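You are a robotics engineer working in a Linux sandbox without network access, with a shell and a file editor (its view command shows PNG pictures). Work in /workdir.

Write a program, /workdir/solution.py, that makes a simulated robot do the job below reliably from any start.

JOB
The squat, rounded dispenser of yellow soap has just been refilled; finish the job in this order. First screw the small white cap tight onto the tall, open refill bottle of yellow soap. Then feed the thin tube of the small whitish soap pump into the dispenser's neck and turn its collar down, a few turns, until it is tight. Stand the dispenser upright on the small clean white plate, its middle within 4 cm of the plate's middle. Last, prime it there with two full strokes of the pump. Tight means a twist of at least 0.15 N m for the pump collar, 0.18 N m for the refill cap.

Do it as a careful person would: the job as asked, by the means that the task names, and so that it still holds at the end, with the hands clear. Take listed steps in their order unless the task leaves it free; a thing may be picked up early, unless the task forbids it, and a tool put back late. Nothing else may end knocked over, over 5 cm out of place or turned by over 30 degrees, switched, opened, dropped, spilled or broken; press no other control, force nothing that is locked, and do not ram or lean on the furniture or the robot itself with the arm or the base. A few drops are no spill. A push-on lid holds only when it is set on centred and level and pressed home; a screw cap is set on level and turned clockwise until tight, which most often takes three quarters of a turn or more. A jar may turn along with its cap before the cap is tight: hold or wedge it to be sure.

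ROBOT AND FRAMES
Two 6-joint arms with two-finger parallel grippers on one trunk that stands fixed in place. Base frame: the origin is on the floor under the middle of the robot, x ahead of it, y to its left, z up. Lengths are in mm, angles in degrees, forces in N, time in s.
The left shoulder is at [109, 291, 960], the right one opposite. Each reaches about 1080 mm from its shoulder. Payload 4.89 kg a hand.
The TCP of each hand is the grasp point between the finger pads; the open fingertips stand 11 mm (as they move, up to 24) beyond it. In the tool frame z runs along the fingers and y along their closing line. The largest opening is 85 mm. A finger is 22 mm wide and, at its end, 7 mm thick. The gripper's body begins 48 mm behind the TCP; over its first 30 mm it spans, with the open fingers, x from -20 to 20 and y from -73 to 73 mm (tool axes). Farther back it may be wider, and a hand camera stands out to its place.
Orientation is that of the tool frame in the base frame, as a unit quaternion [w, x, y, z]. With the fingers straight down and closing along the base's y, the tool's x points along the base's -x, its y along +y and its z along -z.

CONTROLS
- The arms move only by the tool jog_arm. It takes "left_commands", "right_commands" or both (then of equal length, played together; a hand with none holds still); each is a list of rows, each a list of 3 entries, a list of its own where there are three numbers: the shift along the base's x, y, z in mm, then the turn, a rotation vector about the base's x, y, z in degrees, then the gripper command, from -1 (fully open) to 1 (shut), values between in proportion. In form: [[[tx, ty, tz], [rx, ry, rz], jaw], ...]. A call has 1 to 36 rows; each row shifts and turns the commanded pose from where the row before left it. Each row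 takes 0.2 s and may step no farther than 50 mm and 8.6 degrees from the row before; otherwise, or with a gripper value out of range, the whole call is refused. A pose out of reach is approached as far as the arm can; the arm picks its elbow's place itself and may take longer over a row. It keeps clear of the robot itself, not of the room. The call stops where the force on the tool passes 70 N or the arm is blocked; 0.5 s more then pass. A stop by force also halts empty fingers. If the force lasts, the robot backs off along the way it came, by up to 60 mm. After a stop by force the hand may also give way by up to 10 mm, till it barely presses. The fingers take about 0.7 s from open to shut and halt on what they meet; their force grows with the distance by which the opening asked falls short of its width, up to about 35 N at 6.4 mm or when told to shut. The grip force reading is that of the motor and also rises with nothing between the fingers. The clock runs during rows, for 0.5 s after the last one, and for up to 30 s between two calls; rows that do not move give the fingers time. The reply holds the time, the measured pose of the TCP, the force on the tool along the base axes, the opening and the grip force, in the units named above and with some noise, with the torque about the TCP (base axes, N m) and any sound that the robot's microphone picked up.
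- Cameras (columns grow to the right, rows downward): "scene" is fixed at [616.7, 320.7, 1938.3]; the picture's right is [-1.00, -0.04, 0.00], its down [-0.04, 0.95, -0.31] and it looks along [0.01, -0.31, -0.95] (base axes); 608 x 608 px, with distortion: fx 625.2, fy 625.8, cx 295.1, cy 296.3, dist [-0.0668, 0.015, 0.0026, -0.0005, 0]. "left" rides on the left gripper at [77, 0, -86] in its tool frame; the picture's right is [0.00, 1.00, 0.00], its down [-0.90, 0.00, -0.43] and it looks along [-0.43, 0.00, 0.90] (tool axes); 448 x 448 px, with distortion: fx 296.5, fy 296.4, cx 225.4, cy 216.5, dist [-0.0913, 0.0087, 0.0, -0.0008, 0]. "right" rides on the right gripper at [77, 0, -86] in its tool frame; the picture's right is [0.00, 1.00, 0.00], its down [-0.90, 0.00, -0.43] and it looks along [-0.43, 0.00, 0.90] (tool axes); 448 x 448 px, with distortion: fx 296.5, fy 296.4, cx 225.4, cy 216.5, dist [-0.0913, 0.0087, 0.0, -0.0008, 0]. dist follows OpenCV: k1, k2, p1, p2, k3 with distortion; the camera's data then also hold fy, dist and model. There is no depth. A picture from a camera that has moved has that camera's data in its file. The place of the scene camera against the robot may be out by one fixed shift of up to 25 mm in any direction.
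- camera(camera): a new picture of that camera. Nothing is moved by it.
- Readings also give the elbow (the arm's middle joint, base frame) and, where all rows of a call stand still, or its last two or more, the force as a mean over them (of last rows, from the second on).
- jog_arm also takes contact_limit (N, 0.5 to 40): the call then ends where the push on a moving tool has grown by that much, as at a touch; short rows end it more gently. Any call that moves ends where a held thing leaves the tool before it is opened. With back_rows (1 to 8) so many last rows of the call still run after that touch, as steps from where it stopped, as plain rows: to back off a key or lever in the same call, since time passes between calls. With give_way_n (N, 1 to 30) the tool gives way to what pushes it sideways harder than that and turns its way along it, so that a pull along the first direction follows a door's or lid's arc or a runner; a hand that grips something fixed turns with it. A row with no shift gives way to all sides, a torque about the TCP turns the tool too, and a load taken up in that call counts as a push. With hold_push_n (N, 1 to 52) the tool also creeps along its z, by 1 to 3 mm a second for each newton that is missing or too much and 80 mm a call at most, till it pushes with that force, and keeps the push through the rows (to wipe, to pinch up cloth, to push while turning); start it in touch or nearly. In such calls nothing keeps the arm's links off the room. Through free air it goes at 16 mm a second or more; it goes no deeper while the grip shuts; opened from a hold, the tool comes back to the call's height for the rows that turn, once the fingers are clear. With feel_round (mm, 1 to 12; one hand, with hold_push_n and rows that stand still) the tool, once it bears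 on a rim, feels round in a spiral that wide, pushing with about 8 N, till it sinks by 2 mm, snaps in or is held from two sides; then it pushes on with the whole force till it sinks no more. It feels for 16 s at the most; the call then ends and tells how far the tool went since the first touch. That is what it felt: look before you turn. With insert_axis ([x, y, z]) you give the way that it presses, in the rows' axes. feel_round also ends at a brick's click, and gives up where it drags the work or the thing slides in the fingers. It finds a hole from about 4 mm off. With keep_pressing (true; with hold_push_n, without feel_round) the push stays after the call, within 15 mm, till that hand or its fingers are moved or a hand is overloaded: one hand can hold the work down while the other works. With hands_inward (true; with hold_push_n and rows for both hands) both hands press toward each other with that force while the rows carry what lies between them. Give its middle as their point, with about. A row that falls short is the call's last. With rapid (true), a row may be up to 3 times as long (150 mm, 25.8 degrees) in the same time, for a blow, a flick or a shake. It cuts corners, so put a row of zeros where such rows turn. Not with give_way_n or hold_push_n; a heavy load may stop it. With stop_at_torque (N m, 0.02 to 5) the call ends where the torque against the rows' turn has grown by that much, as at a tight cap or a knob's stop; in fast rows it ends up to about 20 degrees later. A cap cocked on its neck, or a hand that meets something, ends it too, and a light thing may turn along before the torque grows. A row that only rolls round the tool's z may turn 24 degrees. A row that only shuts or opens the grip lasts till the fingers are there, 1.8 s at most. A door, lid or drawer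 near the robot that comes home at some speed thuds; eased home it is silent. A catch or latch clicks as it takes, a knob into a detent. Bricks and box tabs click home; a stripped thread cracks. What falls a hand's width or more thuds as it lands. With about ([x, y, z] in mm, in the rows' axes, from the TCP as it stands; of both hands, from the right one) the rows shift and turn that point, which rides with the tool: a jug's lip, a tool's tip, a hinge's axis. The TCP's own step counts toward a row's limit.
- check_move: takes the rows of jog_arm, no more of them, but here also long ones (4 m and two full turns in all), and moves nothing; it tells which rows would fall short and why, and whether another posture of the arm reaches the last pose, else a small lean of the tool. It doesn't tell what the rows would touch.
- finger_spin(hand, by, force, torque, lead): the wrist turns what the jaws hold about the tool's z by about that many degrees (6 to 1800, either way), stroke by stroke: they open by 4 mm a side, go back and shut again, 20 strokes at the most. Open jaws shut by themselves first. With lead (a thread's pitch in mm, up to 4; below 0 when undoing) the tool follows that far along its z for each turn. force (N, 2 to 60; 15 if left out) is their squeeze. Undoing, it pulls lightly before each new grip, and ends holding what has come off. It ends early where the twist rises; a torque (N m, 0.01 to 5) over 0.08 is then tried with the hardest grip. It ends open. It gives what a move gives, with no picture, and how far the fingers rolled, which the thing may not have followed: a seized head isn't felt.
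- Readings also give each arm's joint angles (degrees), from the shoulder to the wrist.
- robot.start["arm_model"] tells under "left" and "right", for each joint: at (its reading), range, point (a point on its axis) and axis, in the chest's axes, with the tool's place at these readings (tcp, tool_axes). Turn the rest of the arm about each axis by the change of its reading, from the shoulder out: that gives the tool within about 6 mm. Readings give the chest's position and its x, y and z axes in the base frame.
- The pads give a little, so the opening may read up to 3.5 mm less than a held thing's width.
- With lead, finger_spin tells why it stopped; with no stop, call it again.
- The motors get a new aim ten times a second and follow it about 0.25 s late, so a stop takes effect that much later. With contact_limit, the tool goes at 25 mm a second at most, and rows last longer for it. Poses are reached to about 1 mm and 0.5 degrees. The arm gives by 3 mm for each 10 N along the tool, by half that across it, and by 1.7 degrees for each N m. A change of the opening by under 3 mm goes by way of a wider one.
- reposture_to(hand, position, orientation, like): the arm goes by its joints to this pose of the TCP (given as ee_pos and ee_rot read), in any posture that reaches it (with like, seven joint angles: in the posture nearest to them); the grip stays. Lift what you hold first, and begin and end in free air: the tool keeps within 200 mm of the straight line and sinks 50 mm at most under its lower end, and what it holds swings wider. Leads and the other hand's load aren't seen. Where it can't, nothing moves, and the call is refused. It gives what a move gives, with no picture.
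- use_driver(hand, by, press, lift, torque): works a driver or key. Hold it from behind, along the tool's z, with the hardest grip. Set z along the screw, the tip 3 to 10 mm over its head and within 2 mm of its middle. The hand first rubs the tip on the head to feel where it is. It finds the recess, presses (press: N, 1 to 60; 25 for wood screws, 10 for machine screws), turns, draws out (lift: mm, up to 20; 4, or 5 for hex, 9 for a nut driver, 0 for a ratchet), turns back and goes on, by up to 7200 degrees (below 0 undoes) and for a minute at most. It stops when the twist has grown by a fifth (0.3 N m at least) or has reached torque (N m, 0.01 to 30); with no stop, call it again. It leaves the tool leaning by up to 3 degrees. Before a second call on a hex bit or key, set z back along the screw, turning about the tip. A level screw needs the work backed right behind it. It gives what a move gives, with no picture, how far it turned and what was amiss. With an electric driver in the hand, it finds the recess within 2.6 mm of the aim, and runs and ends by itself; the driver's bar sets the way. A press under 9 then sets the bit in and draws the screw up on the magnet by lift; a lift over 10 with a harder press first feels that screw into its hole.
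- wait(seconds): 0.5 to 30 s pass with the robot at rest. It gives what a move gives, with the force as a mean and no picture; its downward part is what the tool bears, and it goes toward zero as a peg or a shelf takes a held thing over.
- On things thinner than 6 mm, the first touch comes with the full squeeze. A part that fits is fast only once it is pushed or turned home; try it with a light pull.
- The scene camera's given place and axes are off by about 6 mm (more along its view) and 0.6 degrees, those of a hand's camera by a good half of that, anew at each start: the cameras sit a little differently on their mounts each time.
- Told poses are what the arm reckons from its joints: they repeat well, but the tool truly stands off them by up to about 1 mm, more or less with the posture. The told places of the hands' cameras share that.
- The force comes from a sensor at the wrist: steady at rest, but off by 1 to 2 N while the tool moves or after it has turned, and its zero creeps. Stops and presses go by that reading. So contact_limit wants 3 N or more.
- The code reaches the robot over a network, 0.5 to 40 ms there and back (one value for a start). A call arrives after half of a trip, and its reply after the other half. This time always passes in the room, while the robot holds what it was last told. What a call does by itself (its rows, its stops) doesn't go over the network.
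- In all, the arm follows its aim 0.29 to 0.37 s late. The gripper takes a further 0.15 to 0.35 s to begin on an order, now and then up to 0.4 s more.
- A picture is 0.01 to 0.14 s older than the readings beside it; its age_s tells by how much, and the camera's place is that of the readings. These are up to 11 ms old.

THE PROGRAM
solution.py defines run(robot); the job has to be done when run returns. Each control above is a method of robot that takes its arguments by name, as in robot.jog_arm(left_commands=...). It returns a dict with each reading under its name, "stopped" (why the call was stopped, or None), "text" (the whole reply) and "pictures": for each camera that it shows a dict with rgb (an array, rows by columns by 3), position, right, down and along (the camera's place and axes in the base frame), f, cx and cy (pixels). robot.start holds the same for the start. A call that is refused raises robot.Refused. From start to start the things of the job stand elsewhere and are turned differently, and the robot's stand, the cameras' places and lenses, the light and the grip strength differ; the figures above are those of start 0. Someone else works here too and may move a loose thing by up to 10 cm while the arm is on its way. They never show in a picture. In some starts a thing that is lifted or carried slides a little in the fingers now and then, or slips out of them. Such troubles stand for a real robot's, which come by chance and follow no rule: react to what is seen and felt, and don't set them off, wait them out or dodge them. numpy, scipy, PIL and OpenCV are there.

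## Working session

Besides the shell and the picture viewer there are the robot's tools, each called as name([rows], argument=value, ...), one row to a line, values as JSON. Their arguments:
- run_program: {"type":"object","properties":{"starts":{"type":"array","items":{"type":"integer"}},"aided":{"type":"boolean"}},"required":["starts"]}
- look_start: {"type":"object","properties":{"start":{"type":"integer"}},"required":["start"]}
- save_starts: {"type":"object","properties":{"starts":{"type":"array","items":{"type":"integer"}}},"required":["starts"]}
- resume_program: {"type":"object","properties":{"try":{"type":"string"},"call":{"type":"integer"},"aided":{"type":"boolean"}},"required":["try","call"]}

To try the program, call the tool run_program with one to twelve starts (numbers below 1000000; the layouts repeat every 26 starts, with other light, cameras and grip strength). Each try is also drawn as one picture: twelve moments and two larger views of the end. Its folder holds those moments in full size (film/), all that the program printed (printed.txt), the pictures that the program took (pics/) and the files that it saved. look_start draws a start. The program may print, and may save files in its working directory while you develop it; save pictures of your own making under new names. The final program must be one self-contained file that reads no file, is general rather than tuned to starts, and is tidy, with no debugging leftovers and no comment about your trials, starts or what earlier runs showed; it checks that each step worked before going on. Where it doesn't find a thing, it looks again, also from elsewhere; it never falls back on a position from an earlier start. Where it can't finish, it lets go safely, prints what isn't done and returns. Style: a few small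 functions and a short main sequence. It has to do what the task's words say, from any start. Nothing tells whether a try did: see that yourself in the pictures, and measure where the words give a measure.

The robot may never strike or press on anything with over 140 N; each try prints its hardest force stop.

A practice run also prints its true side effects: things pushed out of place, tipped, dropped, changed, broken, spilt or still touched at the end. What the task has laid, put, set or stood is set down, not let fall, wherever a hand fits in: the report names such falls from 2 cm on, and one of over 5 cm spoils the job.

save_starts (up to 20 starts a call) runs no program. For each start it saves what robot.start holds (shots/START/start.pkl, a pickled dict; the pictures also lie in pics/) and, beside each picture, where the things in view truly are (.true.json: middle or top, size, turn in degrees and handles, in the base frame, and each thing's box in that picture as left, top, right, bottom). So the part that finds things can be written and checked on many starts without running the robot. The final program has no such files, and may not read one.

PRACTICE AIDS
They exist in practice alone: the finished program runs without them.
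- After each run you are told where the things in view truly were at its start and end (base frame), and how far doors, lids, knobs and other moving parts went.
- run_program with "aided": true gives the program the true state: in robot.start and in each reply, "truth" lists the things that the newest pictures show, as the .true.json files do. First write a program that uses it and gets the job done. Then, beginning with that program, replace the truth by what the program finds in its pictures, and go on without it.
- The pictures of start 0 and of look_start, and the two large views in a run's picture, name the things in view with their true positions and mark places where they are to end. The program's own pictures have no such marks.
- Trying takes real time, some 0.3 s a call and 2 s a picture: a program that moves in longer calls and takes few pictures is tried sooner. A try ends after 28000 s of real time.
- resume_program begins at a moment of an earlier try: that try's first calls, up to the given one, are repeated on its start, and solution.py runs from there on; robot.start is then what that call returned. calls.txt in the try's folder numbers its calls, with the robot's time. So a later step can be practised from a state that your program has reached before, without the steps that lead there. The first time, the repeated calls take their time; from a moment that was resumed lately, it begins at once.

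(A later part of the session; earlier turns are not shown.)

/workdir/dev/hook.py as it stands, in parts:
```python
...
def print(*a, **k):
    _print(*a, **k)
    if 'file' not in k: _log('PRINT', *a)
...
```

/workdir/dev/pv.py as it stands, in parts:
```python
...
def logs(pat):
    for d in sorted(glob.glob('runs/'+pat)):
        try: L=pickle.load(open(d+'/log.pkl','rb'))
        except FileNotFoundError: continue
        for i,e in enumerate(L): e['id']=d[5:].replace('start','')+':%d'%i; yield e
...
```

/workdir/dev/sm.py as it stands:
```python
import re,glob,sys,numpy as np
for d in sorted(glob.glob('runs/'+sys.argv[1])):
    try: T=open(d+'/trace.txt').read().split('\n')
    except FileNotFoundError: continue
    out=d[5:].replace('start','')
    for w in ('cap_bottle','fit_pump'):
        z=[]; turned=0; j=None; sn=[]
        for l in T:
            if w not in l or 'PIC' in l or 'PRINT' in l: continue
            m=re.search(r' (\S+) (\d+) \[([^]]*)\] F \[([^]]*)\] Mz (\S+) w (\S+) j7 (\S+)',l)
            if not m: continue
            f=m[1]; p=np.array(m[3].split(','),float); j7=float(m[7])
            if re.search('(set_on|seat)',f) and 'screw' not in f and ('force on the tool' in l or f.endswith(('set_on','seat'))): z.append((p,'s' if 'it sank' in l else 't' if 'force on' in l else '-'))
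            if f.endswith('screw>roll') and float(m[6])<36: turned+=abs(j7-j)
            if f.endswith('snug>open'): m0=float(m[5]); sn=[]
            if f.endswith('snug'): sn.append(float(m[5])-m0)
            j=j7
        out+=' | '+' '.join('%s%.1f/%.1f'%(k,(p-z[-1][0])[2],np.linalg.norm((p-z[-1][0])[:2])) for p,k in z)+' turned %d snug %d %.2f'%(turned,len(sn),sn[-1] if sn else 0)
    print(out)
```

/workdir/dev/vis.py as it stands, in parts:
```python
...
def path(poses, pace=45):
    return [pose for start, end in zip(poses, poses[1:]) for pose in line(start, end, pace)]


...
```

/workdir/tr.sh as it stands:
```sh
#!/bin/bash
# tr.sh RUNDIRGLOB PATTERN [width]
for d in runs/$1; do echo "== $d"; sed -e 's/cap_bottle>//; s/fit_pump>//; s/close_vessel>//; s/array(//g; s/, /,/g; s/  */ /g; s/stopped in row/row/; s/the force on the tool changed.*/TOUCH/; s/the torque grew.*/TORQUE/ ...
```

```bash
cd /workdir && grep fit_pump runs/021_start1030/trace.txt | grep -E 'seat_part|screw>(roll|snug)' | sed -e 's/fit_pump>close_vessel>//; s/  */ /g; s/, /,/g' | cut -c1-230;  grep fit_pump runs/020_start16/trace.txt | grep -E 'seat_part|screw>(roll)' | sed -e 's/fit_pump>close_vessel>//; s/  */ /g; s/, /,/g' | cut -c1-130
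```

```text
 166.4 l set_on>seat_part>move 7 [555.7,194.9,1174.1] F [0.6,0.5,-2.6] Mz -0.24 w 27.6 j7 126.8 pump err [-1. 0.7 -0.5] [[0.01,-0.02,-1.0],-0.0] 
 173.2 l set_on>seat_part>move 34 [555.8,199.3,1049.2] F [0.0,0.4,1.1] Mz 0.02 w 27.6 j7 126.2 pump err [-0.3 1. -1.6] [[0.0,-0.01,-1.0],-0.0] stopped in row 31 (left hand): the force on the tool changed by as much as was asked; t
 178.7 l set_on>seat_part 3 [556.9,197.9,1042.5] F [0.1,0.2,0.5] Mz 0.03 w 27.6 j7 126.5 pump err [ 0.1 0.6 -1.3] [[-0.01,-0.01,-1.0],-0.0] stopped in row 3 (left hand): it sank and bears again,or is held from two sides; the comma
 194.0 l screw>roll 10 [564.1,187.2,1048.9] F [2.8,-3.5,5.6] Mz 0.36 w 28.3 j7 -90.3 pump err [ 0.5 0.6 26.7] [[-0.01,-0.01,-1.0],-0.0] 
 199.7 l screw>roll 9 [564.0,188.4,1100.2] F [-0.7,0.5,-0.3] Mz -0.04 w 52.4 j7 89.9 
 208.3 l screw>roll 16 [563.3,187.0,1047.6] F [1.7,-0.9,4.6] Mz 0.25 w 28.3 j7 -54.8 pump err [ 0.3 -0.5 27.4] [[0.0,-0.01,-1.0],-0.0] stopped in row 14 (left hand): the torque grew by the amount asked; the commanded pose is now t
 209.3 l screw>snug>open 1 [563.3,187.0,1047.6] F [1.2,-0.9,4.8] Mz 0.28 w 34.5 j7 -54.8 
 210.6 l screw>snug>close 1 [563.3,187.0,1047.7] F [1.4,-1.0,4.9] Mz 0.28 w 28.3 j7 -54.8 
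 211.8 l screw>snug 3 [563.3,187.0,1047.7] F [1.4,-1.0,4.2] Mz 0.3 w 28.3 j7 -56.5 pump err [ 0.3 -0.6 27.6] [[0.0,-0.01,-1.0],-0.0] 
 213.0 l screw>snug 3 [563.3,187.0,1047.7] F [1.1,-1.1,4.7] Mz 0.3 w 28.3 j7 -58.4 pump err [ 0.3 -0.6 27.6] [[0.0,-0.01,-1.0],-0.0] 
 214.2 l screw>snug 3 [563.3,187.0,1047.7] F [0.9,-0.9,4.6] Mz 0.32 w 28.3 j7 -60.5 pump err [ 0.3 -0.6 27.6] [[0.0,-0.01,-1.0],-0.0] 
 215.5 l screw>snug 3 [563.3,187.0,1047.7] F [1.0,-1.0,4.7] Mz 0.33 w 28.3 j7 -62.6 pump err [ 0.3 -0.6 27.6] [[0.0,-0.01,-1.0],-0.0] 
 216.7 l screw>snug 3 [563.3,187.0,1047.6] F [1.0,-1.3,4.8] Mz 0.33 w 28.3 j7 -64.9 pump err [ 0.3 -0.6 27.5] [[0.0,-0.01,-1.0],-0.0] 
 217.9 l screw>snug 3 [563.2,186.9,1047.6] F [1.2,-1.1,5.3] Mz 0.33 w 28.3 j7 -66.6 pump err [ 0.2 -0.7 27.5] [[0.0,-0.01,-1.0],-0.0] 
 219.2 l screw>snug 3 [563.2,186.9,1047.6] F [1.0,-1.1,5.0] Mz 0.33 w 28.3 j7 -68.6 pump err [ 0.2 -0.7 27.5] [[0.0,-0.01,-1.0],-0.0] 
 220.4 l screw>snug 3 [563.2,186.9,1047.6] F [1.1,-1.0,5.3] Mz 0.35 w 28.3 j7 -70.8 pump err [ 0.2 -0.7 27.5] [[0.0,-0.01,-1.0],-0.0] 
 221.6 l screw>snug 3 [563.2,186.9,1047.6] F [1.2,-1.0,5.1] Mz 0.34 w 28.3 j7 -72.8 pump err [ 0.2 -0.7 27.5] [[0.0,-0.01,-1.0],-0.0] 
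 222.9 l screw>snug 3 [563.1,186.9,1047.6] F [1.0,-1.0,5.3] Mz 0.34 w 28.3 j7 -74.5 pump err [ 0.1 -0.7 27.5] [[0.0,-0.01,-1.0],-0.0] 
 224.1 l screw>snug 3 [563.1,186.9,1047.5] F [1.1,-1.1,4.8] Mz 0.35 w 28.3 j7 -76.5 pump err [ 0.1 -0.7 27.4] [[0.0,-0.01,-1.0],-0.0] 
 225.3 l screw>snug 3 [563.1,186.9,1047.5] F [1.0,-1.0,4.9] Mz 0.36 w 28.3 j7 -78.5 pump err [ 0.1 -0.7 27.4] [[0.0,-0.01,-1.0],-0.0] 
 226.6 l screw>snug 3 [563.0,186.9,1047.5] F [0.8,-1.3,5.2] Mz 0.35 w 28.3 j7 -80.6 pump err [ 0. -0.7 27.4] [[0.0,-0.01,-1.0],-0.0] 
 227.8 l screw>snug 3 [563.0,186.9,1047.5] F [1.2,-1.3,5.1] Mz 0.35 w 28.3 j7 -82.6 pump err [ 0. -0.7 27.4] [[0.0,-0.01,-1.0],-0.0] 
 229.0 l screw>snug 3 [563.0,186.9,1047.5] F [1.4,-0.8,5.2] Mz 0.36 w 28.3 j7 -84.7 pump err [ 0. -0.7 27.4] [[0.0,-0.01,-1.0],-0.0] 
 230.3 l screw>snug 3 [562.9,186.9,1047.5] F [0.9,-1.1,5.3] Mz 0.36 w 28.3 j7 -86.7 pump err [-0.1 -0.7 27.4] [[0.0,-0.01,-1.0],-0.0] 
 231.5 l screw>snug 3 [562.9,186.9,1047.4] F [0.9,-1.1,5.2] Mz 0.36 w 28.3 j7 -88.8 pump err [-0.1 -0.7 27.3] [[0.0,-0.01,-1.0],-0.0] 
 232.7 l screw>snug 3 [562.9,186.9,1047.4] F [0.9,-1.0,5.5] Mz 0.38 w 28.3 j7 -90.9 pump err [-0.1 -0.7 27.3] [[0.0,-0.01,-1.0],-0.0] 
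 238.2 l screw>roll 9 [563.3,187.5,1097.7] F [-0.8,0.4,-0.6] Mz -0.05 w 52.4 j7 89.7 
 247.1 l screw>roll 15 [563.2,187.7,1045.9] F [0.7,-0.7,4.5] Mz 0.26 w 28.3 j7 -49.9 pump err [ 0.2 0.1 26.8] [[0.0,-0.01,-1.0],-0.0] stopped in row 13 (left hand): the torque grew by the amount asked; the commanded pose is now th
 248.6 l screw>snug>open 1 [563.2,187.7,1045.9] F [0.8,-0.7,4.3] Mz 0.27 w 34.5 j7 -49.8 
 249.8 l screw>snug>close 1 [563.2,187.7,1045.9] F [1.0,-1.0,4.5] Mz 0.28 w 28.3 j7 -49.8 
 251.0 l screw>snug 3 [563.2,187.7,1045.9] F [0.8,-0.8,4.6] Mz 0.31 w 28.3 j7 -51.9 pump err [ 0.2 0.1 26.9] [[0.0,-0.01,-1.0],-0.0] 
 252.3 l screw>snug 3 [563.2,187.7,1045.9] F [1.1,-0.8,4.6] Mz 0.3 w 28.3 j7 -53.9 pump err [ 0.2 0.1 26.9] [[0.0,-0.01,-1.0],-0.0] 
 253.5 l screw>snug 3 [563.2,187.7,1045.9] F [1.2,-0.7,4.8] Mz 0.32 w 28.3 j7 -55.8 pump err [ 0.2 0.1 26.9] [[0.0,-0.01,-1.0],-0.0] 
 254.7 l screw>snug 3 [563.2,187.7,1045.9] F [1.0,-1.0,4.6] Mz 0.32 w 28.3 j7 -57.9 pump err [ 0.2 0.1 26.9] [[0.0,-0.01,-1.0],-0.0] 
 256.0 l screw>snug 3 [563.2,187.7,1045.9] F [1.2,-1.0,4.9] Mz 0.34 w 28.3 j7 -59.9 pump err [ 0.2 0.1 26.9] [[0.0,-0.01,-1.0],-0.0] 
 257.2 l screw>snug 3 [563.2,187.7,1045.8] F [1.1,-0.9,4.7] Mz 0.32 w 28.3 j7 -61.8 pump err [ 0.2 0.1 26.8] [[0.0,-0.01,-1.0],-0.0] 
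 258.4 l screw>snug 3 [563.2,187.7,1045.8] F [1.3,-1.0,4.9] Mz 0.32 w 28.3 j7 -63.9 pump err [ 0.2 0.1 26.8] [[0.0,-0.01,-1.0],-0.0] 
 259.7 l screw>snug 3 [563.3,187.7,1045.8] F [1.3,-1.0,4.5] Mz 0.35 w 28.3 j7 -65.8 pump err [ 0.3 0.1 26.8] [[0.0,-0.01,-1.0],-0.0] 
 260.9 l screw>snug 3 [563.3,187.7,1045.8] F [0.8,-1.0,4.8] Mz 0.33 w 28.3 j7 -67.8 pump err [ 0.3 0.1 26.8] [[0.0,-0.01,-1.0],-0.0] 
 262.1 l screw>snug 3 [563.3,187.7,1045.8] F [0.9,-0.9,5.2] Mz 0.34 w 28.3 j7 -69.9 pump err [ 0.3 0.1 26.8] [[0.0,-0.01,-1.0],-0.0] 
 263.4 l screw>snug 3 [563.3,187.7,1045.8] F [0.9,-0.9,5.3] Mz 0.34 w 28.3 j7 -71.8 pump err [ 0.3 0.1 26.8] [[0.0,-0.01,-1.0],-0.0] 
 264.6 l screw>snug 3 [563.3,187.7,1045.7] F [0.7,-1.1,4.8] Mz 0.34 w 28.3 j7 -73.8 pump err [ 0.3 0.1 26.7] [[0.0,-0.01,-1.0],-0.0] 
 265.8 l screw>snug 3 [563.3,187.7,1045.7] F [0.9,-0.9,5.1] Mz 0.35 w 28.3 j7 -75.9 pump err [ 0.3 0.1 26.7] [[0.0,-0.01,-1.0],-0.0] 
 267.1 l screw>snug 3 [563.3,187.7,1045.7] F [0.7,-1.1,4.9] Mz 0.35 w 28.3 j7 -77.9 pump err [ 0.3 0.1 26.7] [[0.0,-0.01,-1.0],-0.0] 
 268.3 l screw>snug 3 [563.3,187.7,1045.7] F [1.0,-0.8,5.0] Mz 0.36 w 28.3 j7 -79.8 pump err [ 0.3 0.1 26.7] [[0.0,-0.01,-1.0],-0.0] 
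 269.5 l screw>snug 3 [563.3,187.7,1045.7] F [1.0,-0.7,5.1] Mz 0.35 w 28.3 j7 -81.9 pump err [ 0.3 0.1 26.7] [[0.0,-0.01,-1.0],-0.0] 
 270.8 l screw>snug 3 [563.3,187.7,1045.7] F [0.9,-1.0,5.3] Mz 0.36 w 28.3 j7 -83.8 pump err [ 0.3 0.1 26.7] [[0.0,-0.01,-1.0],-0.0] 
 272.0 l screw>snug 3 [563.3,187.7,1045.6] F [1.2,-1.0,5.1] Mz 0.36 w 28.3 j7 -85.8 pump err [ 0.3 0.1 26.6] [[0.0,-0.01,-1.0],-0.0] 
 277.5 l screw>roll 9 [563.1,187.9,1096.4] F [-1.1,1.0,-0.7] Mz -0.05 w 52.4 j7 94.5 
 282.5 l screw>roll 16 [563.7,187.6,1044.8] F [-0.5,-0.3,1.8] Mz -0.2 w 28.3 j7 31.1 pump err [ 0.2 0. 26.7] [[-0.01,-0.01,-1.0],-0.0] stopped in row 7 (left hand): the torque grew by the amount asked; the commanded pose is now th
 283.7 l screw>snug>open 1 [563.8,187.6,1044.8] F [0.2,0.3,1.6] Mz 0.09 w 34.5 j7 31.6 
 284.9 l screw>snug>close 1 [563.7,187.6,1044.9] F [0.1,0.4,1.7] Mz 0.09 w 28.3 j7 31.6 
 286.2 l screw>snug 3 [563.9,187.8,1044.9] F [0.1,-0.1,1.5] Mz 0.37 w 28.3 j7 30.0 pump err [ 0.4 0.3 26.8] [[-0.01,-0.01,-1.0],-0.0] 
 287.4 l screw>snug 3 [563.9,187.8,1044.9] F [0.3,0.1,1.8] Mz 0.35 w 28.3 j7 28.3 pump err [ 0.4 0.3 26.8] [[-0.01,-0.01,-1.0],-0.0] 
 288.6 l screw>snug 3 [564.0,187.8,1044.9] F [-0.2,-0.1,1.5] Mz 0.39 w 28.3 j7 26.1 pump err [ 0.5 0.3 26.8] [[-0.01,-0.01,-1.0],-0.0] 
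 289.9 l screw>snug 3 [564.1,187.8,1044.9] F [0.7,0.1,1.5] Mz 0.59 w 28.3 j7 24.4 pump err [ 0.6 0.3 26.8] [[-0.01,-0.01,-1.0],-0.0] 
 163.6 l set_on>seat_part>move 7 [554.2,192.6,1173.5] F [1.5,10.6,-5.6] Mz -0.93 w 27.5 j7 127.4 pump err [ 0.4 -0.4 0.4] [[0.0,0.
 170.3 l set_on>seat_part>move 34 [553.8,197.2,1049.9] F [-0.3,-0.1,1.3] Mz 0.07 w 27.5 j7 126.2 pump err [ 0. -0.7 -0.3] [[0.0,0.
 175.7 l set_on>seat_part 3 [554.9,196.2,1042.9] F [-0.5,-0.4,0.9] Mz 0.03 w 27.5 j7 126.4 pump err [ 0.2 -1.1 -0.2] [[0.0,0.01,-1
 190.4 l screw>roll 10 [561.4,185.3,1050.3] F [2.4,-16.3,4.0] Mz 0.13 w 28.3 j7 -89.7 pump err [-0. 0.9 27.1] [[0.01,0.01,-1.0],-0
 196.7 l screw>roll 9 [561.0,184.4,1102.5] F [-3.2,-4.0,3.1] Mz 0.05 w 52.5 j7 90.3 
 203.9 l screw>roll 16 [561.7,185.2,1048.2] F [1.0,-18.1,4.2] Mz 0.15 w 28.3 j7 -89.7 pump err [-0.4 -0.1 27. ] [[0.0,0.0,-1.0],-0
 209.7 l screw>roll 9 [560.8,184.5,1099.9] F [-2.9,-4.3,3.0] Mz 0.02 w 52.5 j7 90.4 
 217.5 l screw>roll 16 [562.1,185.1,1047.1] F [1.0,-18.3,4.2] Mz 0.12 w 28.3 j7 -90.0 pump err [ 0.1 0.1 27. ] [[0.0,0.0,-1.0],-0.
 223.3 l screw>roll 9 [561.8,184.1,1098.9] F [-3.3,-4.5,2.9] Mz 0.03 w 52.5 j7 89.7 
 228.7 l screw>roll 16 [561.0,184.6,1045.5] F [-4.4,-10.0,4.9] Mz -0.24 w 28.3 j7 24.3 pump err [-2. -0.4 27.3] [[0.0,0.0,-1.0],-0
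```

run_program(starts=[1026,1028,1030,1034,2002,2004,2005,2006,2008,2010,2011,2014], aided=true)

```text
start 1026: the program ran to its end; ended at 347 s after 194 calls; force stops 0; side effects: none; picture: runs/023_start1026/film.png
truly, at the start (base frame, mm): soap refill bottle middle [615.0, -222.0, 993.0], turned 111.0 degrees; soap dispenser middle [516.0, 122.0, 965.0], turned 62.0 degrees; side plate top [762.0, 58.0, 906.0], turned -14.0 degrees; soap pump middle [603.0, 301.0, 912.0], slid to -0.0 (shut 0.0, open 11.0); refill cap middle [630.0, -300.0, 909.0], turned -90.0 degrees
truly, at the end (base frame, mm): soap refill bottle middle [615.0, -223.0, 993.0], turned 111.0 degrees; soap dispenser middle [762.0, 59.0, 972.0], turned 1.0 degrees; side plate top [762.0, 58.0, 906.0], turned -14.0 degrees; soap pump middle [767.0, 59.0, 1062.0], slid to -0.0 (shut 0.0, open 11.0); refill cap middle [615.0, -223.0, 1079.0], turned 109.0 degrees
truly, parts that move: soap pump slides from 0 (shut) to 11 (open) mm: -0 at the start, -0 to 11 on the way, -0 at the end; dishwasher program dial turns from 0 (shut) to 240 (open) degrees: 0 at the start, 0 to 0 on the way, 0 at the end; kitchen scale tare button slides from 0 (shut) to 2 (open) mm: -0 at the start, -0 to -0 on the way, -0 at the end; top right drawer unit drawer slides from 0 (shut) to 575 (open) mm: 0 at the start, 0 to 0 on the way, 0 at the end; kettle switch turns from 0 (shut) to 14 (open) degrees: 0 at the start, 0 to 0 on the way, 0 at the end; kettle lid turns from 0 (shut) to 82 (open) degrees: -0 at the start, -0 to -0 on the way, -0 at the end; dishwasher power button slides from 0 (shut) to 2 (open) mm: -0 at the start, -0 to -0 on the way, -0 at the end
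fit_pump: the pump has slipped
sim time 347.1

start 1028: the program ran to its end; ended at 407 s after 210 calls; force stops 0; side effects: none; picture: runs/023_start1028/film.png
truly, at the start (base frame, mm): soap refill bottle middle [708.0, -349.0, 993.0], turned 171.0 degrees; soap dispenser middle [653.0, 220.0, 965.0], turned 68.0 degrees; side plate top [880.0, 114.0, 906.0], turned -107.0 degrees; soap pump middle [653.0, 351.0, 912.0], slid to -0.0 (shut 0.0, open 11.0)
truly, at the end (base frame, mm): soap refill bottle middle [709.0, -349.0, 993.0], turned 173.0 degrees; soap dispenser middle [880.0, 113.0, 972.0], turned 41.0 degrees; soap pump middle [879.0, 118.0, 1062.0], slid to -0.0 (shut 0.0, open 11.0); refill cap middle [709.0, -349.0, 1079.0], turned -88.0 degrees
truly, parts that move: soap pump slides from 0 (shut) to 11 (open) mm: -0 at the start, -0 to 11 on the way, -0 at the end; dishwasher program dial turns from 0 (shut) to 240 (open) degrees: 0 at the start, 0 to 0 on the way, 0 at the end; dishwasher power button slides from 0 (shut) to 2 (open) mm: -0 at the start, -0 to -0 on the way, -0 at the end; kitchen scale tare button slides from 0 (shut) to 2 (open) mm: -0 at the start, -0 to -0 on the way, -0 at the end; kettle switch turns from 0 (shut) to 14 (open) degrees: 0 at the start, 0 to 0 on the way, 0 at the end; top right drawer unit drawer slides from 0 (shut) to 575 (open) mm: 0 at the start, 0 to 0 on the way, 0 at the end; kettle lid turns from 0 (shut) to 82 (open) degrees: -0 at the start, -0 to -0 on the way, -0 at the end
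sim time 405.9

start 1030: the program ran to its end; ended at 352 s after 186 calls; force stops 0; side effects: none; picture: runs/023_start1030/film.png
truly, at the start (base frame, mm): soap refill bottle middle [630.0, -146.0, 993.0], turned 79.0 degrees; soap dispenser middle [563.0, 186.0, 965.0], turned -46.0 degrees; side plate top [795.0, 78.0, 906.0], turned 4.0 degrees; soap pump middle [603.0, 351.0, 912.0], slid to -0.0 (shut 0.0, open 11.0); refill cap middle [630.0, -250.0, 909.0], turned -90.0 degrees; pump collar middle [685.0, 358.0, 914.0], turned -89.0 degrees
truly, at the end (base frame, mm): soap refill bottle middle [630.0, -145.0, 993.0], turned 78.0 degrees; soap dispenser middle [795.0, 79.0, 972.0], turned 0.0 degrees; side plate top [795.0, 78.0, 906.0], turned 4.0 degrees; soap pump middle [795.0, 84.0, 1062.0], slid to -0.0 (shut 0.0, open 11.0); refill cap middle [630.0, -145.0, 1079.0], turned 129.0 degrees
truly, parts that move: soap pump slides from 0 (shut) to 11 (open) mm: -0 at the start, -0 to 11 on the way, -0 at the end; dishwasher program dial turns from 0 (shut) to 240 (open) degrees: 0 at the start, 0 to 0 on the way, 0 at the end; kitchen scale tare button slides from 0 (shut) to 2 (open) mm: -0 at the start, -0 to -0 on the way, -0 at the end; top right drawer unit drawer slides from 0 (shut) to 575 (open) mm: 0 at the start, 0 to 0 on the way, 0 at the end; kettle switch turns from 0 (shut) to 14 (open) degrees: 0 at the start, 0 to 0 on the way, 0 at the end
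sim time 351.7

start 1034: the program ran to its end; ended at 313 s after 165 calls; force stops 0; side effects: none; picture: runs/023_start1034/film.png
truly, at the start (base frame, mm): soap refill bottle middle [740.0, -105.0, 993.0], turned 150.0 degrees; soap dispenser middle [638.0, 140.0, 965.0], turned 81.0 degrees; side plate top [858.0, 83.0, 906.0], turned -90.0 degrees; soap pump middle [703.0, 301.0, 912.0], slid to -0.0 (shut 0.0, open 11.0); pump collar middle [785.0, 308.0, 914.0], turned -89.0 degrees; refill cap middle [730.0, -300.0, 909.0], turned -90.0 degrees
truly, at the end (base frame, mm): soap refill bottle middle [740.0, -106.0, 993.0], turned 144.0 degrees; soap dispenser middle [859.0, 84.0, 972.0], turned -20.0 degrees; side plate top [858.0, 83.0, 906.0], turned -90.0 degrees; soap pump middle [864.0, 85.0, 1062.0], slid to -0.0 (shut 0.0, open 11.0)
truly, parts that move: soap pump slides from 0 (shut) to 11 (open) mm: -0 at the start, -0 to 11 on the way, -0 at the end; dishwasher program dial turns from 0 (shut) to 240 (open) degrees: 0 at the start, 0 to 0 on the way, 0 at the end; dishwasher power button slides from 0 (shut) to 2 (open) mm: -0 at the start, -0 to -0 on the way, -0 at the end; dishwasher start button slides from 0 (shut) to 2 (open) mm: -0 at the start, -0 to -0 on the way, -0 at the end; kitchen scale tare button slides from 0 (shut) to 2 (open) mm: -0 at the start, -0 to -0 on the way, -0 at the end; top right drawer unit drawer slides from 0 (shut) to 575 (open) mm: 0 at the start, 0 to 0 on the way, 0 at the end; kettle switch turns from 0 (shut) to 14 (open) degrees: 0 at the start, 0 to 0 on the way, 0 at the end; second right drawer unit drawer slides from 0 (shut) to 575 (open) mm: 0 at the start, 0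 to 0 on the way, 0 at the end
sim time 312.5

start 2002: the program ran to its end; ended at 357 s after 189 calls; force stops 0; side effects: none; picture: runs/023_start2002/film.png
truly, at the start (base frame, mm): soap refill bottle middle [658.0, 108.0, 993.0], turned -138.0 degrees; soap dispenser middle [708.0, 256.0, 965.0], turned 139.0 degrees; side plate top [940.0, 80.0, 906.0], turned -90.0 degrees; soap pump middle [703.0, 351.0, 912.0], slid to -0.0 (shut 0.0, open 11.0)
truly, at the end (base frame, mm): soap refill bottle middle [658.0, 107.0, 993.0], turned -138.0 degrees; soap dispenser middle [940.0, 82.0, 972.0], turned 38.0 degrees; side plate top [940.0, 80.0, 906.0], turned -90.0 degrees; soap pump middle [937.0, 87.0, 1062.0], slid to -0.0 (shut 0.0, open 11.0)
truly, parts that move: soap pump slides from 0 (shut) to 11 (open) mm: -0 at the start, -0 to 11 on the way, -0 at the end; dishwasher program dial turns from 0 (shut) to 240 (open) degrees: 0 at the start, 0 to 0 on the way, 0 at the end; dishwasher power button slides from 0 (shut) to 2 (open) mm: -0 at the start, -0 to -0 on the way, -0 at the end; dishwasher start button slides from 0 (shut) to 2 (open) mm: -0 at the start, -0 to -0 on the way, -0 at the end; kitchen scale tare button slides from 0 (shut) to 2 (open) mm: -0 at the start, -0 to -0 on the way, -0 at the end; top right drawer unit drawer slides from 0 (shut) to 575 (open) mm: 0 at the start, 0 to 0 on the way, 0 at the end; kettle switch turns from 0 (shut) to 14 (open) degrees: 0 at the start, 0 to 0 on the way, 0 at the end; dial turns from 0 (shut) to 355 (open) degrees: 0 at the start, 0 to 0 on the way, 0 at the end
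sim time 356.6

start 2004: the program ran to its end; ended at 327 s after 175 calls; force stops 0; side effects: none; picture: runs/023_start2004/film.png
truly, at the start (base frame, mm): soap refill bottle middle [687.0, -54.0, 993.0], turned 71.0 degrees; soap dispenser middle [602.0, 101.0, 965.0], turned -178.0 degrees; side plate top [890.0, 80.0, 906.0], turned -90.0 degrees; soap pump middle [653.0, 351.0, 912.0], slid to -0.0 (shut 0.0, open 11.0)
truly, at the end (base frame, mm): soap refill bottle middle [686.0, -52.0, 993.0], turned 73.0 degrees; soap dispenser middle [889.0, 79.0, 972.0], turned 180.0 degrees; side plate top [890.0, 80.0, 906.0], turned -90.0 degrees; soap pump middle [887.0, 84.0, 1062.0], slid to -0.0 (shut 0.0, open 11.0)
truly, parts that move: soap pump slides from 0 (shut) to 11 (open) mm: -0 at the start, -0 to 11 on the way, -0 at the end; dishwasher program dial turns from 0 (shut) to 240 (open) degrees: 0 at the start, 0 to 0 on the way, 0 at the end; dishwasher power button slides from 0 (shut) to 2 (open) mm: -0 at the start, -0 to -0 on the way, -0 at the end; dishwasher start button slides from 0 (shut) to 2 (open) mm: -0 at the start, -0 to -0 on the way, -0 at the end; kitchen scale tare button slides from 0 (shut) to 2 (open) mm: -0 at the start, -0 to -0 on the way, -0 at the end; kettle switch turns from 0 (shut) to 14 (open) degrees: 0 at the start, 0 to 0 on the way, 0 at the end; top right drawer unit drawer slides from 0 (shut) to 575 (open) mm: 0 at the start, 0 to 0 on the way, 0 at the end; dial turns from 0 (shut) to 355 (open) degrees: 0 at the start, 0 to 0 on the way, 0 at the end
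sim time 326.8

start 2005: the program ran to its end; ended at 338 s after 178 calls; force stops 0; side effects: none; picture: runs/023_start2005/film.png
truly, at the start (base frame, mm): soap refill bottle middle [619.0, -219.0, 993.0], turned 34.0 degrees; soap dispenser middle [498.0, 33.0, 965.0], turned -91.0 degrees; side plate top [840.0, 30.0, 906.0], turned -90.0 degrees; soap pump middle [603.0, 301.0, 912.0], slid to -0.0 (shut 0.0, open 11.0); pump collar middle [685.0, 308.0, 914.0], turned -89.0 degrees
truly, at the end (base frame, mm): soap refill bottle middle [621.0, -221.0, 993.0], turned 34.0 degrees; soap dispenser middle [842.0, 28.0, 972.0], turned -39.0 degrees; side plate top [840.0, 30.0, 906.0], turned -90.0 degrees; soap pump middle [837.0, 26.0, 1062.0], slid to -0.0 (shut 0.0, open 11.0); refill cap middle [621.0, -221.0, 1079.0], turned 149.0 degrees
truly, parts that move: soap pump slides from 0 (shut) to 11 (open) mm: -0 at the start, -0 to 11 on the way, -0 at the end; dishwasher program dial turns from 0 (shut) to 240 (open) degrees: 0 at the start, 0 to 0 on the way, 0 at the end; dishwasher power button slides from 0 (shut) to 2 (open) mm: -0 at the start, -0 to -0 on the way, -0 at the end; top right drawer unit drawer slides from 0 (shut) to 575 (open) mm: 0 at the start, 0 to 0 on the way, 0 at the end; kitchen scale tare button slides from 0 (shut) to 2 (open) mm: -0 at the start, -0 to -0 on the way, -0 at the end; kettle switch turns from 0 (shut) to 14 (open) degrees: 0 at the start, 0 to 0 on the way, 0 at the end; kettle lid turns from 0 (shut) to 82 (open) degrees: -0 at the start, -0 to -0 on the way, -0 at the end; dial turns from 0 (shut) to 355 (open) degrees: 0 at the start, 0 to 0 on the way, 0 at the end
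sim time 337.6

start 2006: the program ran to its end; ended at 326 s after 169 calls; force stops 0; side effects: none; picture: runs/023_start2006/film.png
truly, at the start (base frame, mm): soap refill bottle middle [594.0, -354.0, 993.0], turned -113.0 degrees; soap dispenser middle [715.0, 126.0, 965.0], turned 29.0 degrees; side plate top [890.0, 30.0, 906.0], turned -90.0 degrees; soap pump middle [653.0, 301.0, 912.0], slid to -0.0 (shut 0.0, open 11.0); refill cap middle [680.0, -300.0, 909.0], turned -90.0 degrees; pump collar middle [735.0, 308.0, 914.0], turned -89.0 degrees
truly, at the end (base frame, mm): soap refill bottle middle [592.0, -351.0, 993.0], turned -122.0 degrees; soap dispenser middle [888.0, 30.0, 972.0], turned 20.0 degrees; side plate top [890.0, 30.0, 906.0], turned -90.0 degrees; soap pump middle [885.0, 35.0, 1062.0], slid to -0.0 (shut 0.0, open 11.0); refill cap middle [592.0, -351.0, 1079.0], turned -64.0 degrees
truly, parts that move: soap pump slides from 0 (shut) to 11 (open) mm: -0 at the start, -0 to 11 on the way, -0 at the end; dishwasher program dial turns from 0 (shut) to 240 (open) degrees: 0 at the start, 0 to 0 on the way, 0 at the end; dishwasher power button slides from 0 (shut) to 2 (open) mm: -0 at the start, -0 to -0 on the way, -0 at the end; kitchen scale tare button slides from 0 (shut) to 2 (open) mm: -0 at the start, -0 to -0 on the way, -0 at the end; top right drawer unit drawer slides from 0 (shut) to 575 (open) mm: 0 at the start, 0 to 0 on the way, 0 at the end; kettle switch turns from 0 (shut) to 14 (open) degrees: 0 at the start, 0 to 0 on the way, 0 at the end; second right drawer unit drawer slides from 0 (shut) to 575 (open) mm: 0 at the start, 0 to 0 on the way, 0 at the end; kettle lid turns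 from 0 (shut) to 82 (open) degrees: -0 at the start, -0 to -0 on the way, -0 at the end
sim time 326.0

start 2008: the program ran to its end; ended at 366 s after 197 calls; force stops 0; side effects: none; picture: runs/023_start2008/film.png
truly, at the start (base frame, mm): soap refill bottle middle [695.0, -40.0, 993.0], turned -46.0 degrees; soap dispenser middle [674.0, 270.0, 965.0], turned 167.0 degrees; side plate top [862.0, 113.0, 906.0], turned 0.0 degrees; soap pump middle [653.0, 351.0, 912.0], slid to -0.0 (shut 0.0, open 11.0)
truly, at the end (base frame, mm): soap refill bottle middle [695.0, -40.0, 993.0], turned -47.0 degrees; soap dispenser middle [862.0, 112.0, 972.0], turned -180.0 degrees; side plate top [862.0, 113.0, 906.0], turned 0.0 degrees; soap pump middle [863.0, 117.0, 1062.0], slid to -0.0 (shut 0.0, open 11.0)
truly, parts that move: soap pump slides from 0 (shut) to 11 (open) mm: -0 at the start, -0 to 11 on the way, -0 at the end; dishwasher program dial turns from 0 (shut) to 240 (open) degrees: 0 at the start, 0 to 0 on the way, 0 at the end; kitchen scale tare button slides from 0 (shut) to 2 (open) mm: -0 at the start, -0 to -0 on the way, -0 at the end; kettle switch turns from 0 (shut) to 14 (open) degrees: 0 at the start, 0 to 0 on the way, 0 at the end; top right drawer unit drawer slides from 0 (shut) to 575 (open) mm: 0 at the start, 0 to 0 on the way, 0 at the end
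sim time 365.6

start 2010: the program ran to its end; ended at 336 s after 175 calls; force stops 0; side effects: none; picture: runs/023_start2010/film.png
truly, at the start (base frame, mm): soap refill bottle middle [563.0, 65.0, 993.0], turned -133.0 degrees; soap dispenser middle [632.0, -95.0, 965.0], turned 107.0 degrees; side plate top [840.0, 30.0, 906.0], turned -90.0 degrees; soap pump middle [603.0, 301.0, 912.0], slid to -0.0 (shut 0.0, open 11.0); pump collar middle [685.0, 308.0, 914.0], turned -89.0 degrees
truly, at the end (base frame, mm): soap refill bottle middle [563.0, 65.0, 993.0], turned -132.0 degrees; soap dispenser middle [839.0, 31.0, 972.0], turned 40.0 degrees; side plate top [840.0, 30.0, 906.0], turned -90.0 degrees; soap pump middle [840.0, 36.0, 1062.0], slid to -0.0 (shut 0.0, open 11.0); refill cap middle [563.0, 65.0, 1079.0], turned -160.0 degrees
truly, parts that move: soap pump slides from 0 (shut) to 11 (open) mm: -0 at the start, -0 to 11 on the way, -0 at the end; dishwasher program dial turns from 0 (shut) to 240 (open) degrees: 0 at the start, 0 to 0 on the way, 0 at the end; dishwasher power button slides from 0 (shut) to 2 (open) mm: -0 at the start, -0 to -0 on the way, -0 at the end; kitchen scale tare button slides from 0 (shut) to 2 (open) mm: -0 at the start, -0 to -0 on the way, -0 at the end; top right drawer unit drawer slides from 0 (shut) to 575 (open) mm: 0 at the start, 0 to 0 on the way, 0 at the end; kettle switch turns from 0 (shut) to 14 (open) degrees: 0 at the start, 0 to 0 on the way, 0 at the end
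sim time 336.1

start 2011: the program ran to its end; ended at 355 s after 199 calls; force stops 0; side effects: none; picture: runs/023_start2011/film.png
truly, at the start (base frame, mm): soap refill bottle middle [623.0, -108.0, 993.0], turned 179.0 degrees; soap dispenser middle [621.0, 295.0, 965.0], turned -92.0 degrees; side plate top [905.0, 109.0, 906.0], turned 91.0 degrees; soap pump middle [703.0, 351.0, 912.0], slid to -0.0 (shut 0.0, open 11.0)
truly, at the end (base frame, mm): soap refill bottle middle [622.0, -110.0, 993.0], turned 179.0 degrees; soap dispenser middle [905.0, 108.0, 972.0], turned -179.0 degrees; side plate top [905.0, 109.0, 906.0], turned 91.0 degrees; soap pump middle [904.0, 113.0, 1062.0], slid to -0.0 (shut 0.0, open 11.0); refill cap middle [622.0, -110.0, 1079.0], turned -171.0 degrees
truly, parts that move: soap pump slides from 0 (shut) to 11 (open) mm: -0 at the start, -0 to 11 on the way, -0 at the end; dishwasher program dial turns from 0 (shut) to 240 (open) degrees: 0 at the start, 0 to 0 on the way, 0 at the end; dishwasher power button slides from 0 (shut) to 2 (open) mm: -0 at the start, -0 to -0 on the way, -0 at the end; dishwasher start button slides from 0 (shut) to 2 (open) mm: -0 at the start, -0 to -0 on the way, -0 at the end; kitchen scale tare button slides from 0 (shut) to 2 (open) mm: -0 at the start, -0 to -0 on the way, -0 at the end; top right drawer unit drawer slides from 0 (shut) to 575 (open) mm: 0 at the start, 0 to 0 on the way, 0 at the end; kettle switch turns from 0 (shut) to 14 (open) degrees: 0 at the start, 0 to 0 on the way, 0 at the end; second right drawer unit drawer slides from 0 (shut) to 575 (open) mm: 0 at the start, 0 to 0 on the way, 0 at the end
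stand_on_plate: the dispenser has slid down in the fingers
sim time 355.4

start 2014: the program ran to its end; ended at 328 s after 183 calls; force stops 0; side effects: none; picture: runs/023_start2014/film.png
truly, at the start (base frame, mm): soap refill bottle middle [615.0, -222.0, 993.0], turned 111.0 degrees; soap dispenser middle [516.0, 122.0, 965.0], turned 62.0 degrees; side plate top [762.0, 58.0, 906.0], turned -14.0 degrees; soap pump middle [603.0, 301.0, 912.0], slid to -0.0 (shut 0.0, open 11.0)
truly, at the end (base frame, mm): soap refill bottle middle [615.0, -220.0, 993.0], turned 113.0 degrees; soap dispenser middle [762.0, 59.0, 972.0], turned 0.0 degrees; side plate top [762.0, 58.0, 906.0], turned -14.0 degrees; soap pump middle [765.0, 63.0, 1062.0], slid to -0.0 (shut 0.0, open 11.0); refill cap middle [615.0, -220.0, 1079.0], turned 109.0 degrees
truly, parts that move: soap pump slides from 0 (shut) to 11 (open) mm: -0 at the start, -0 to 11 on the way, -0 at the end; dishwasher program dial turns from 0 (shut) to 240 (open) degrees: 0 at the start, 0 to 0 on the way, 0 at the end; dishwasher power button slides from 0 (shut) to 2 (open) mm: -0 at the start, -0 to -0 on the way, -0 at the end; kitchen scale tare button slides from 0 (shut) to 2 (open) mm: -0 at the start, -0 to -0 on the way, -0 at the end; top right drawer unit drawer slides from 0 (shut) to 575 (open) mm: 0 at the start, 0 to 0 on the way, 0 at the end; kettle switch turns from 0 (shut) to 14 (open) degrees: 0 at the start, 0 to 0 on the way, 0 at the end; kettle lid turns from 0 (shut) to 82 (open) degrees: -0 at the start, -0 to -0 on the way, -0 at the end
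sim time 328.5
```

```bash
cd /workdir; python3 dev/sm.py '023*'; ./tr.sh '023_start1026' 'PRINT|find pump|pick_up>(move|take>close)|inspect_load>' 230 | sed -n '12,19p'; cat > dev/mv.py <<'EOF'
# any thing that changed place while nobody held it?
import sys; sys.path.insert(0,'dev')
from pv import *
for d in sorted(glob.glob('runs/'+sys.argv[1])):
    prev={}; touched=set()
    for e in logs(d[5:]):
        for n,t in e['truth'].items():
            c=np.array(t.get('centre',t.get('top',[0,0,0])),float)
            if n in prev and norm(c-prev[n])>12:
                w=e['where']; own={'refill cap':'cap_bottle','soap pump':'fit_pump stand_on_plate prime','pump collar':'fit_pump stand_on_plate prime','soap dispenser':'','soap refill bottle':''}.get(n)
                if not (own is not None and (w.split('>')[0] in own or 'carry' in w or n=='refill cap')): print(e['id'],n,prev[n],c,w)
            prev[n]=c
EOF
python3 dev/mv.py '02*' | head
```

```text
023_1026 | t0.0/0.0 turned 454 snug 2 0.48 | t0.0/0.0 turned 574 snug 5 0.53
023_1028 | t0.0/0.0 turned 446 snug 7 0.41 | t0.0/0.0 turned 578 snug 4 0.57
023_1030 | t0.0/0.0 turned 447 snug 3 0.55 | t0.0/0.0 turned 521 snug 10 0.45
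023_1034 | t0.0/0.0 turned 454 snug 3 0.62 | t0.0/0.0 turned 559 snug 4 0.77
023_2002 | t0.0/0.0 turned 446 snug 4 0.51 | t0.0/0.0 turned 544 snug 5 0.54
023_2004 | t0.0/0.0 turned 453 snug 6 0.52 | t0.0/0.0 turned 541 snug 5 0.44
023_2005 | t0.0/0.0 turned 447 snug 5 0.41 | t0.0/0.0 turned 534 snug 4 0.53
023_2006 | t0.0/0.0 turned 454 snug 6 0.39 | t0.0/0.0 turned 541 snug 3 0.79
023_2008 | t0.0/0.0 turned 447 snug 2 0.55 | t0.0/0.0 turned 544 snug 6 0.45
023_2010 | t0.0/0.0 turned 447 snug 3 0.66 | t0.0/0.0 turned 543 snug 4 0.42
023_2011 | t0.0/0.0 turned 453 snug 2 0.76 | t0.0/0.0 turned 558 snug 7 0.76
023_2014 | t0.0/0.0 turned 450 snug 3 0.54 | t0.0/0.0 turned 523 snug 9 0.46
 151.6 PRINT fit_pump: the pump has slipped
 161.3 find pump ([623.1,304. ,914. ]),-176,'q1.00') err [ 1.1 -0.1 -0. ] {'axis': [1.0,0.07,0.0],'now': -0.0}
 161.3 find pump ([623.,304.,914.]),-176,'q1.00') err [ 1. -0.1 -0. ] {'axis': [1.0,0.07,0.0],'now': -0.0}
 184.7 l set_on>pick_up>take>close 1 [604.2,302.2,927.3] F [-1.1,-1.0,-0.4] Mz 0.02 w 27.9 j7 2.8 
 186.5 l set_on>pick_up>move 6 [570.3,300.0,999.1] F [-0.3,-1.2,-0.4] Mz 0.03 w 27.6 j7 3.0 pump err [ 4.6 0.4 -1.4] [[1.0,0.07,-0.04],-0.0] 
 190.0 l set_on>inspect_load>travel>move 14 [570.1,204.2,1174.8] F [0.0,2.4,-0.3] Mz 0.4 w 27.6 j7 4.6 pump err [-2.4 -0.1 -3.6] [[-0.04,-0.01,-1.0],-0.0] 
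 192.2 l set_on>inspect_load>travel>move 7 [490.1,123.5,1174.0] F [0.0,2.9,0.0] Mz 0.47 w 27.6 j7 8.3 pump err [-2.6 0.3 -4.3] [[-0.08,-0.01,-1.0],-0.0] 
020_1:44 soap dispenser [806.  68. 968.] [783.  76. 965.] stand_on_plate>search
```

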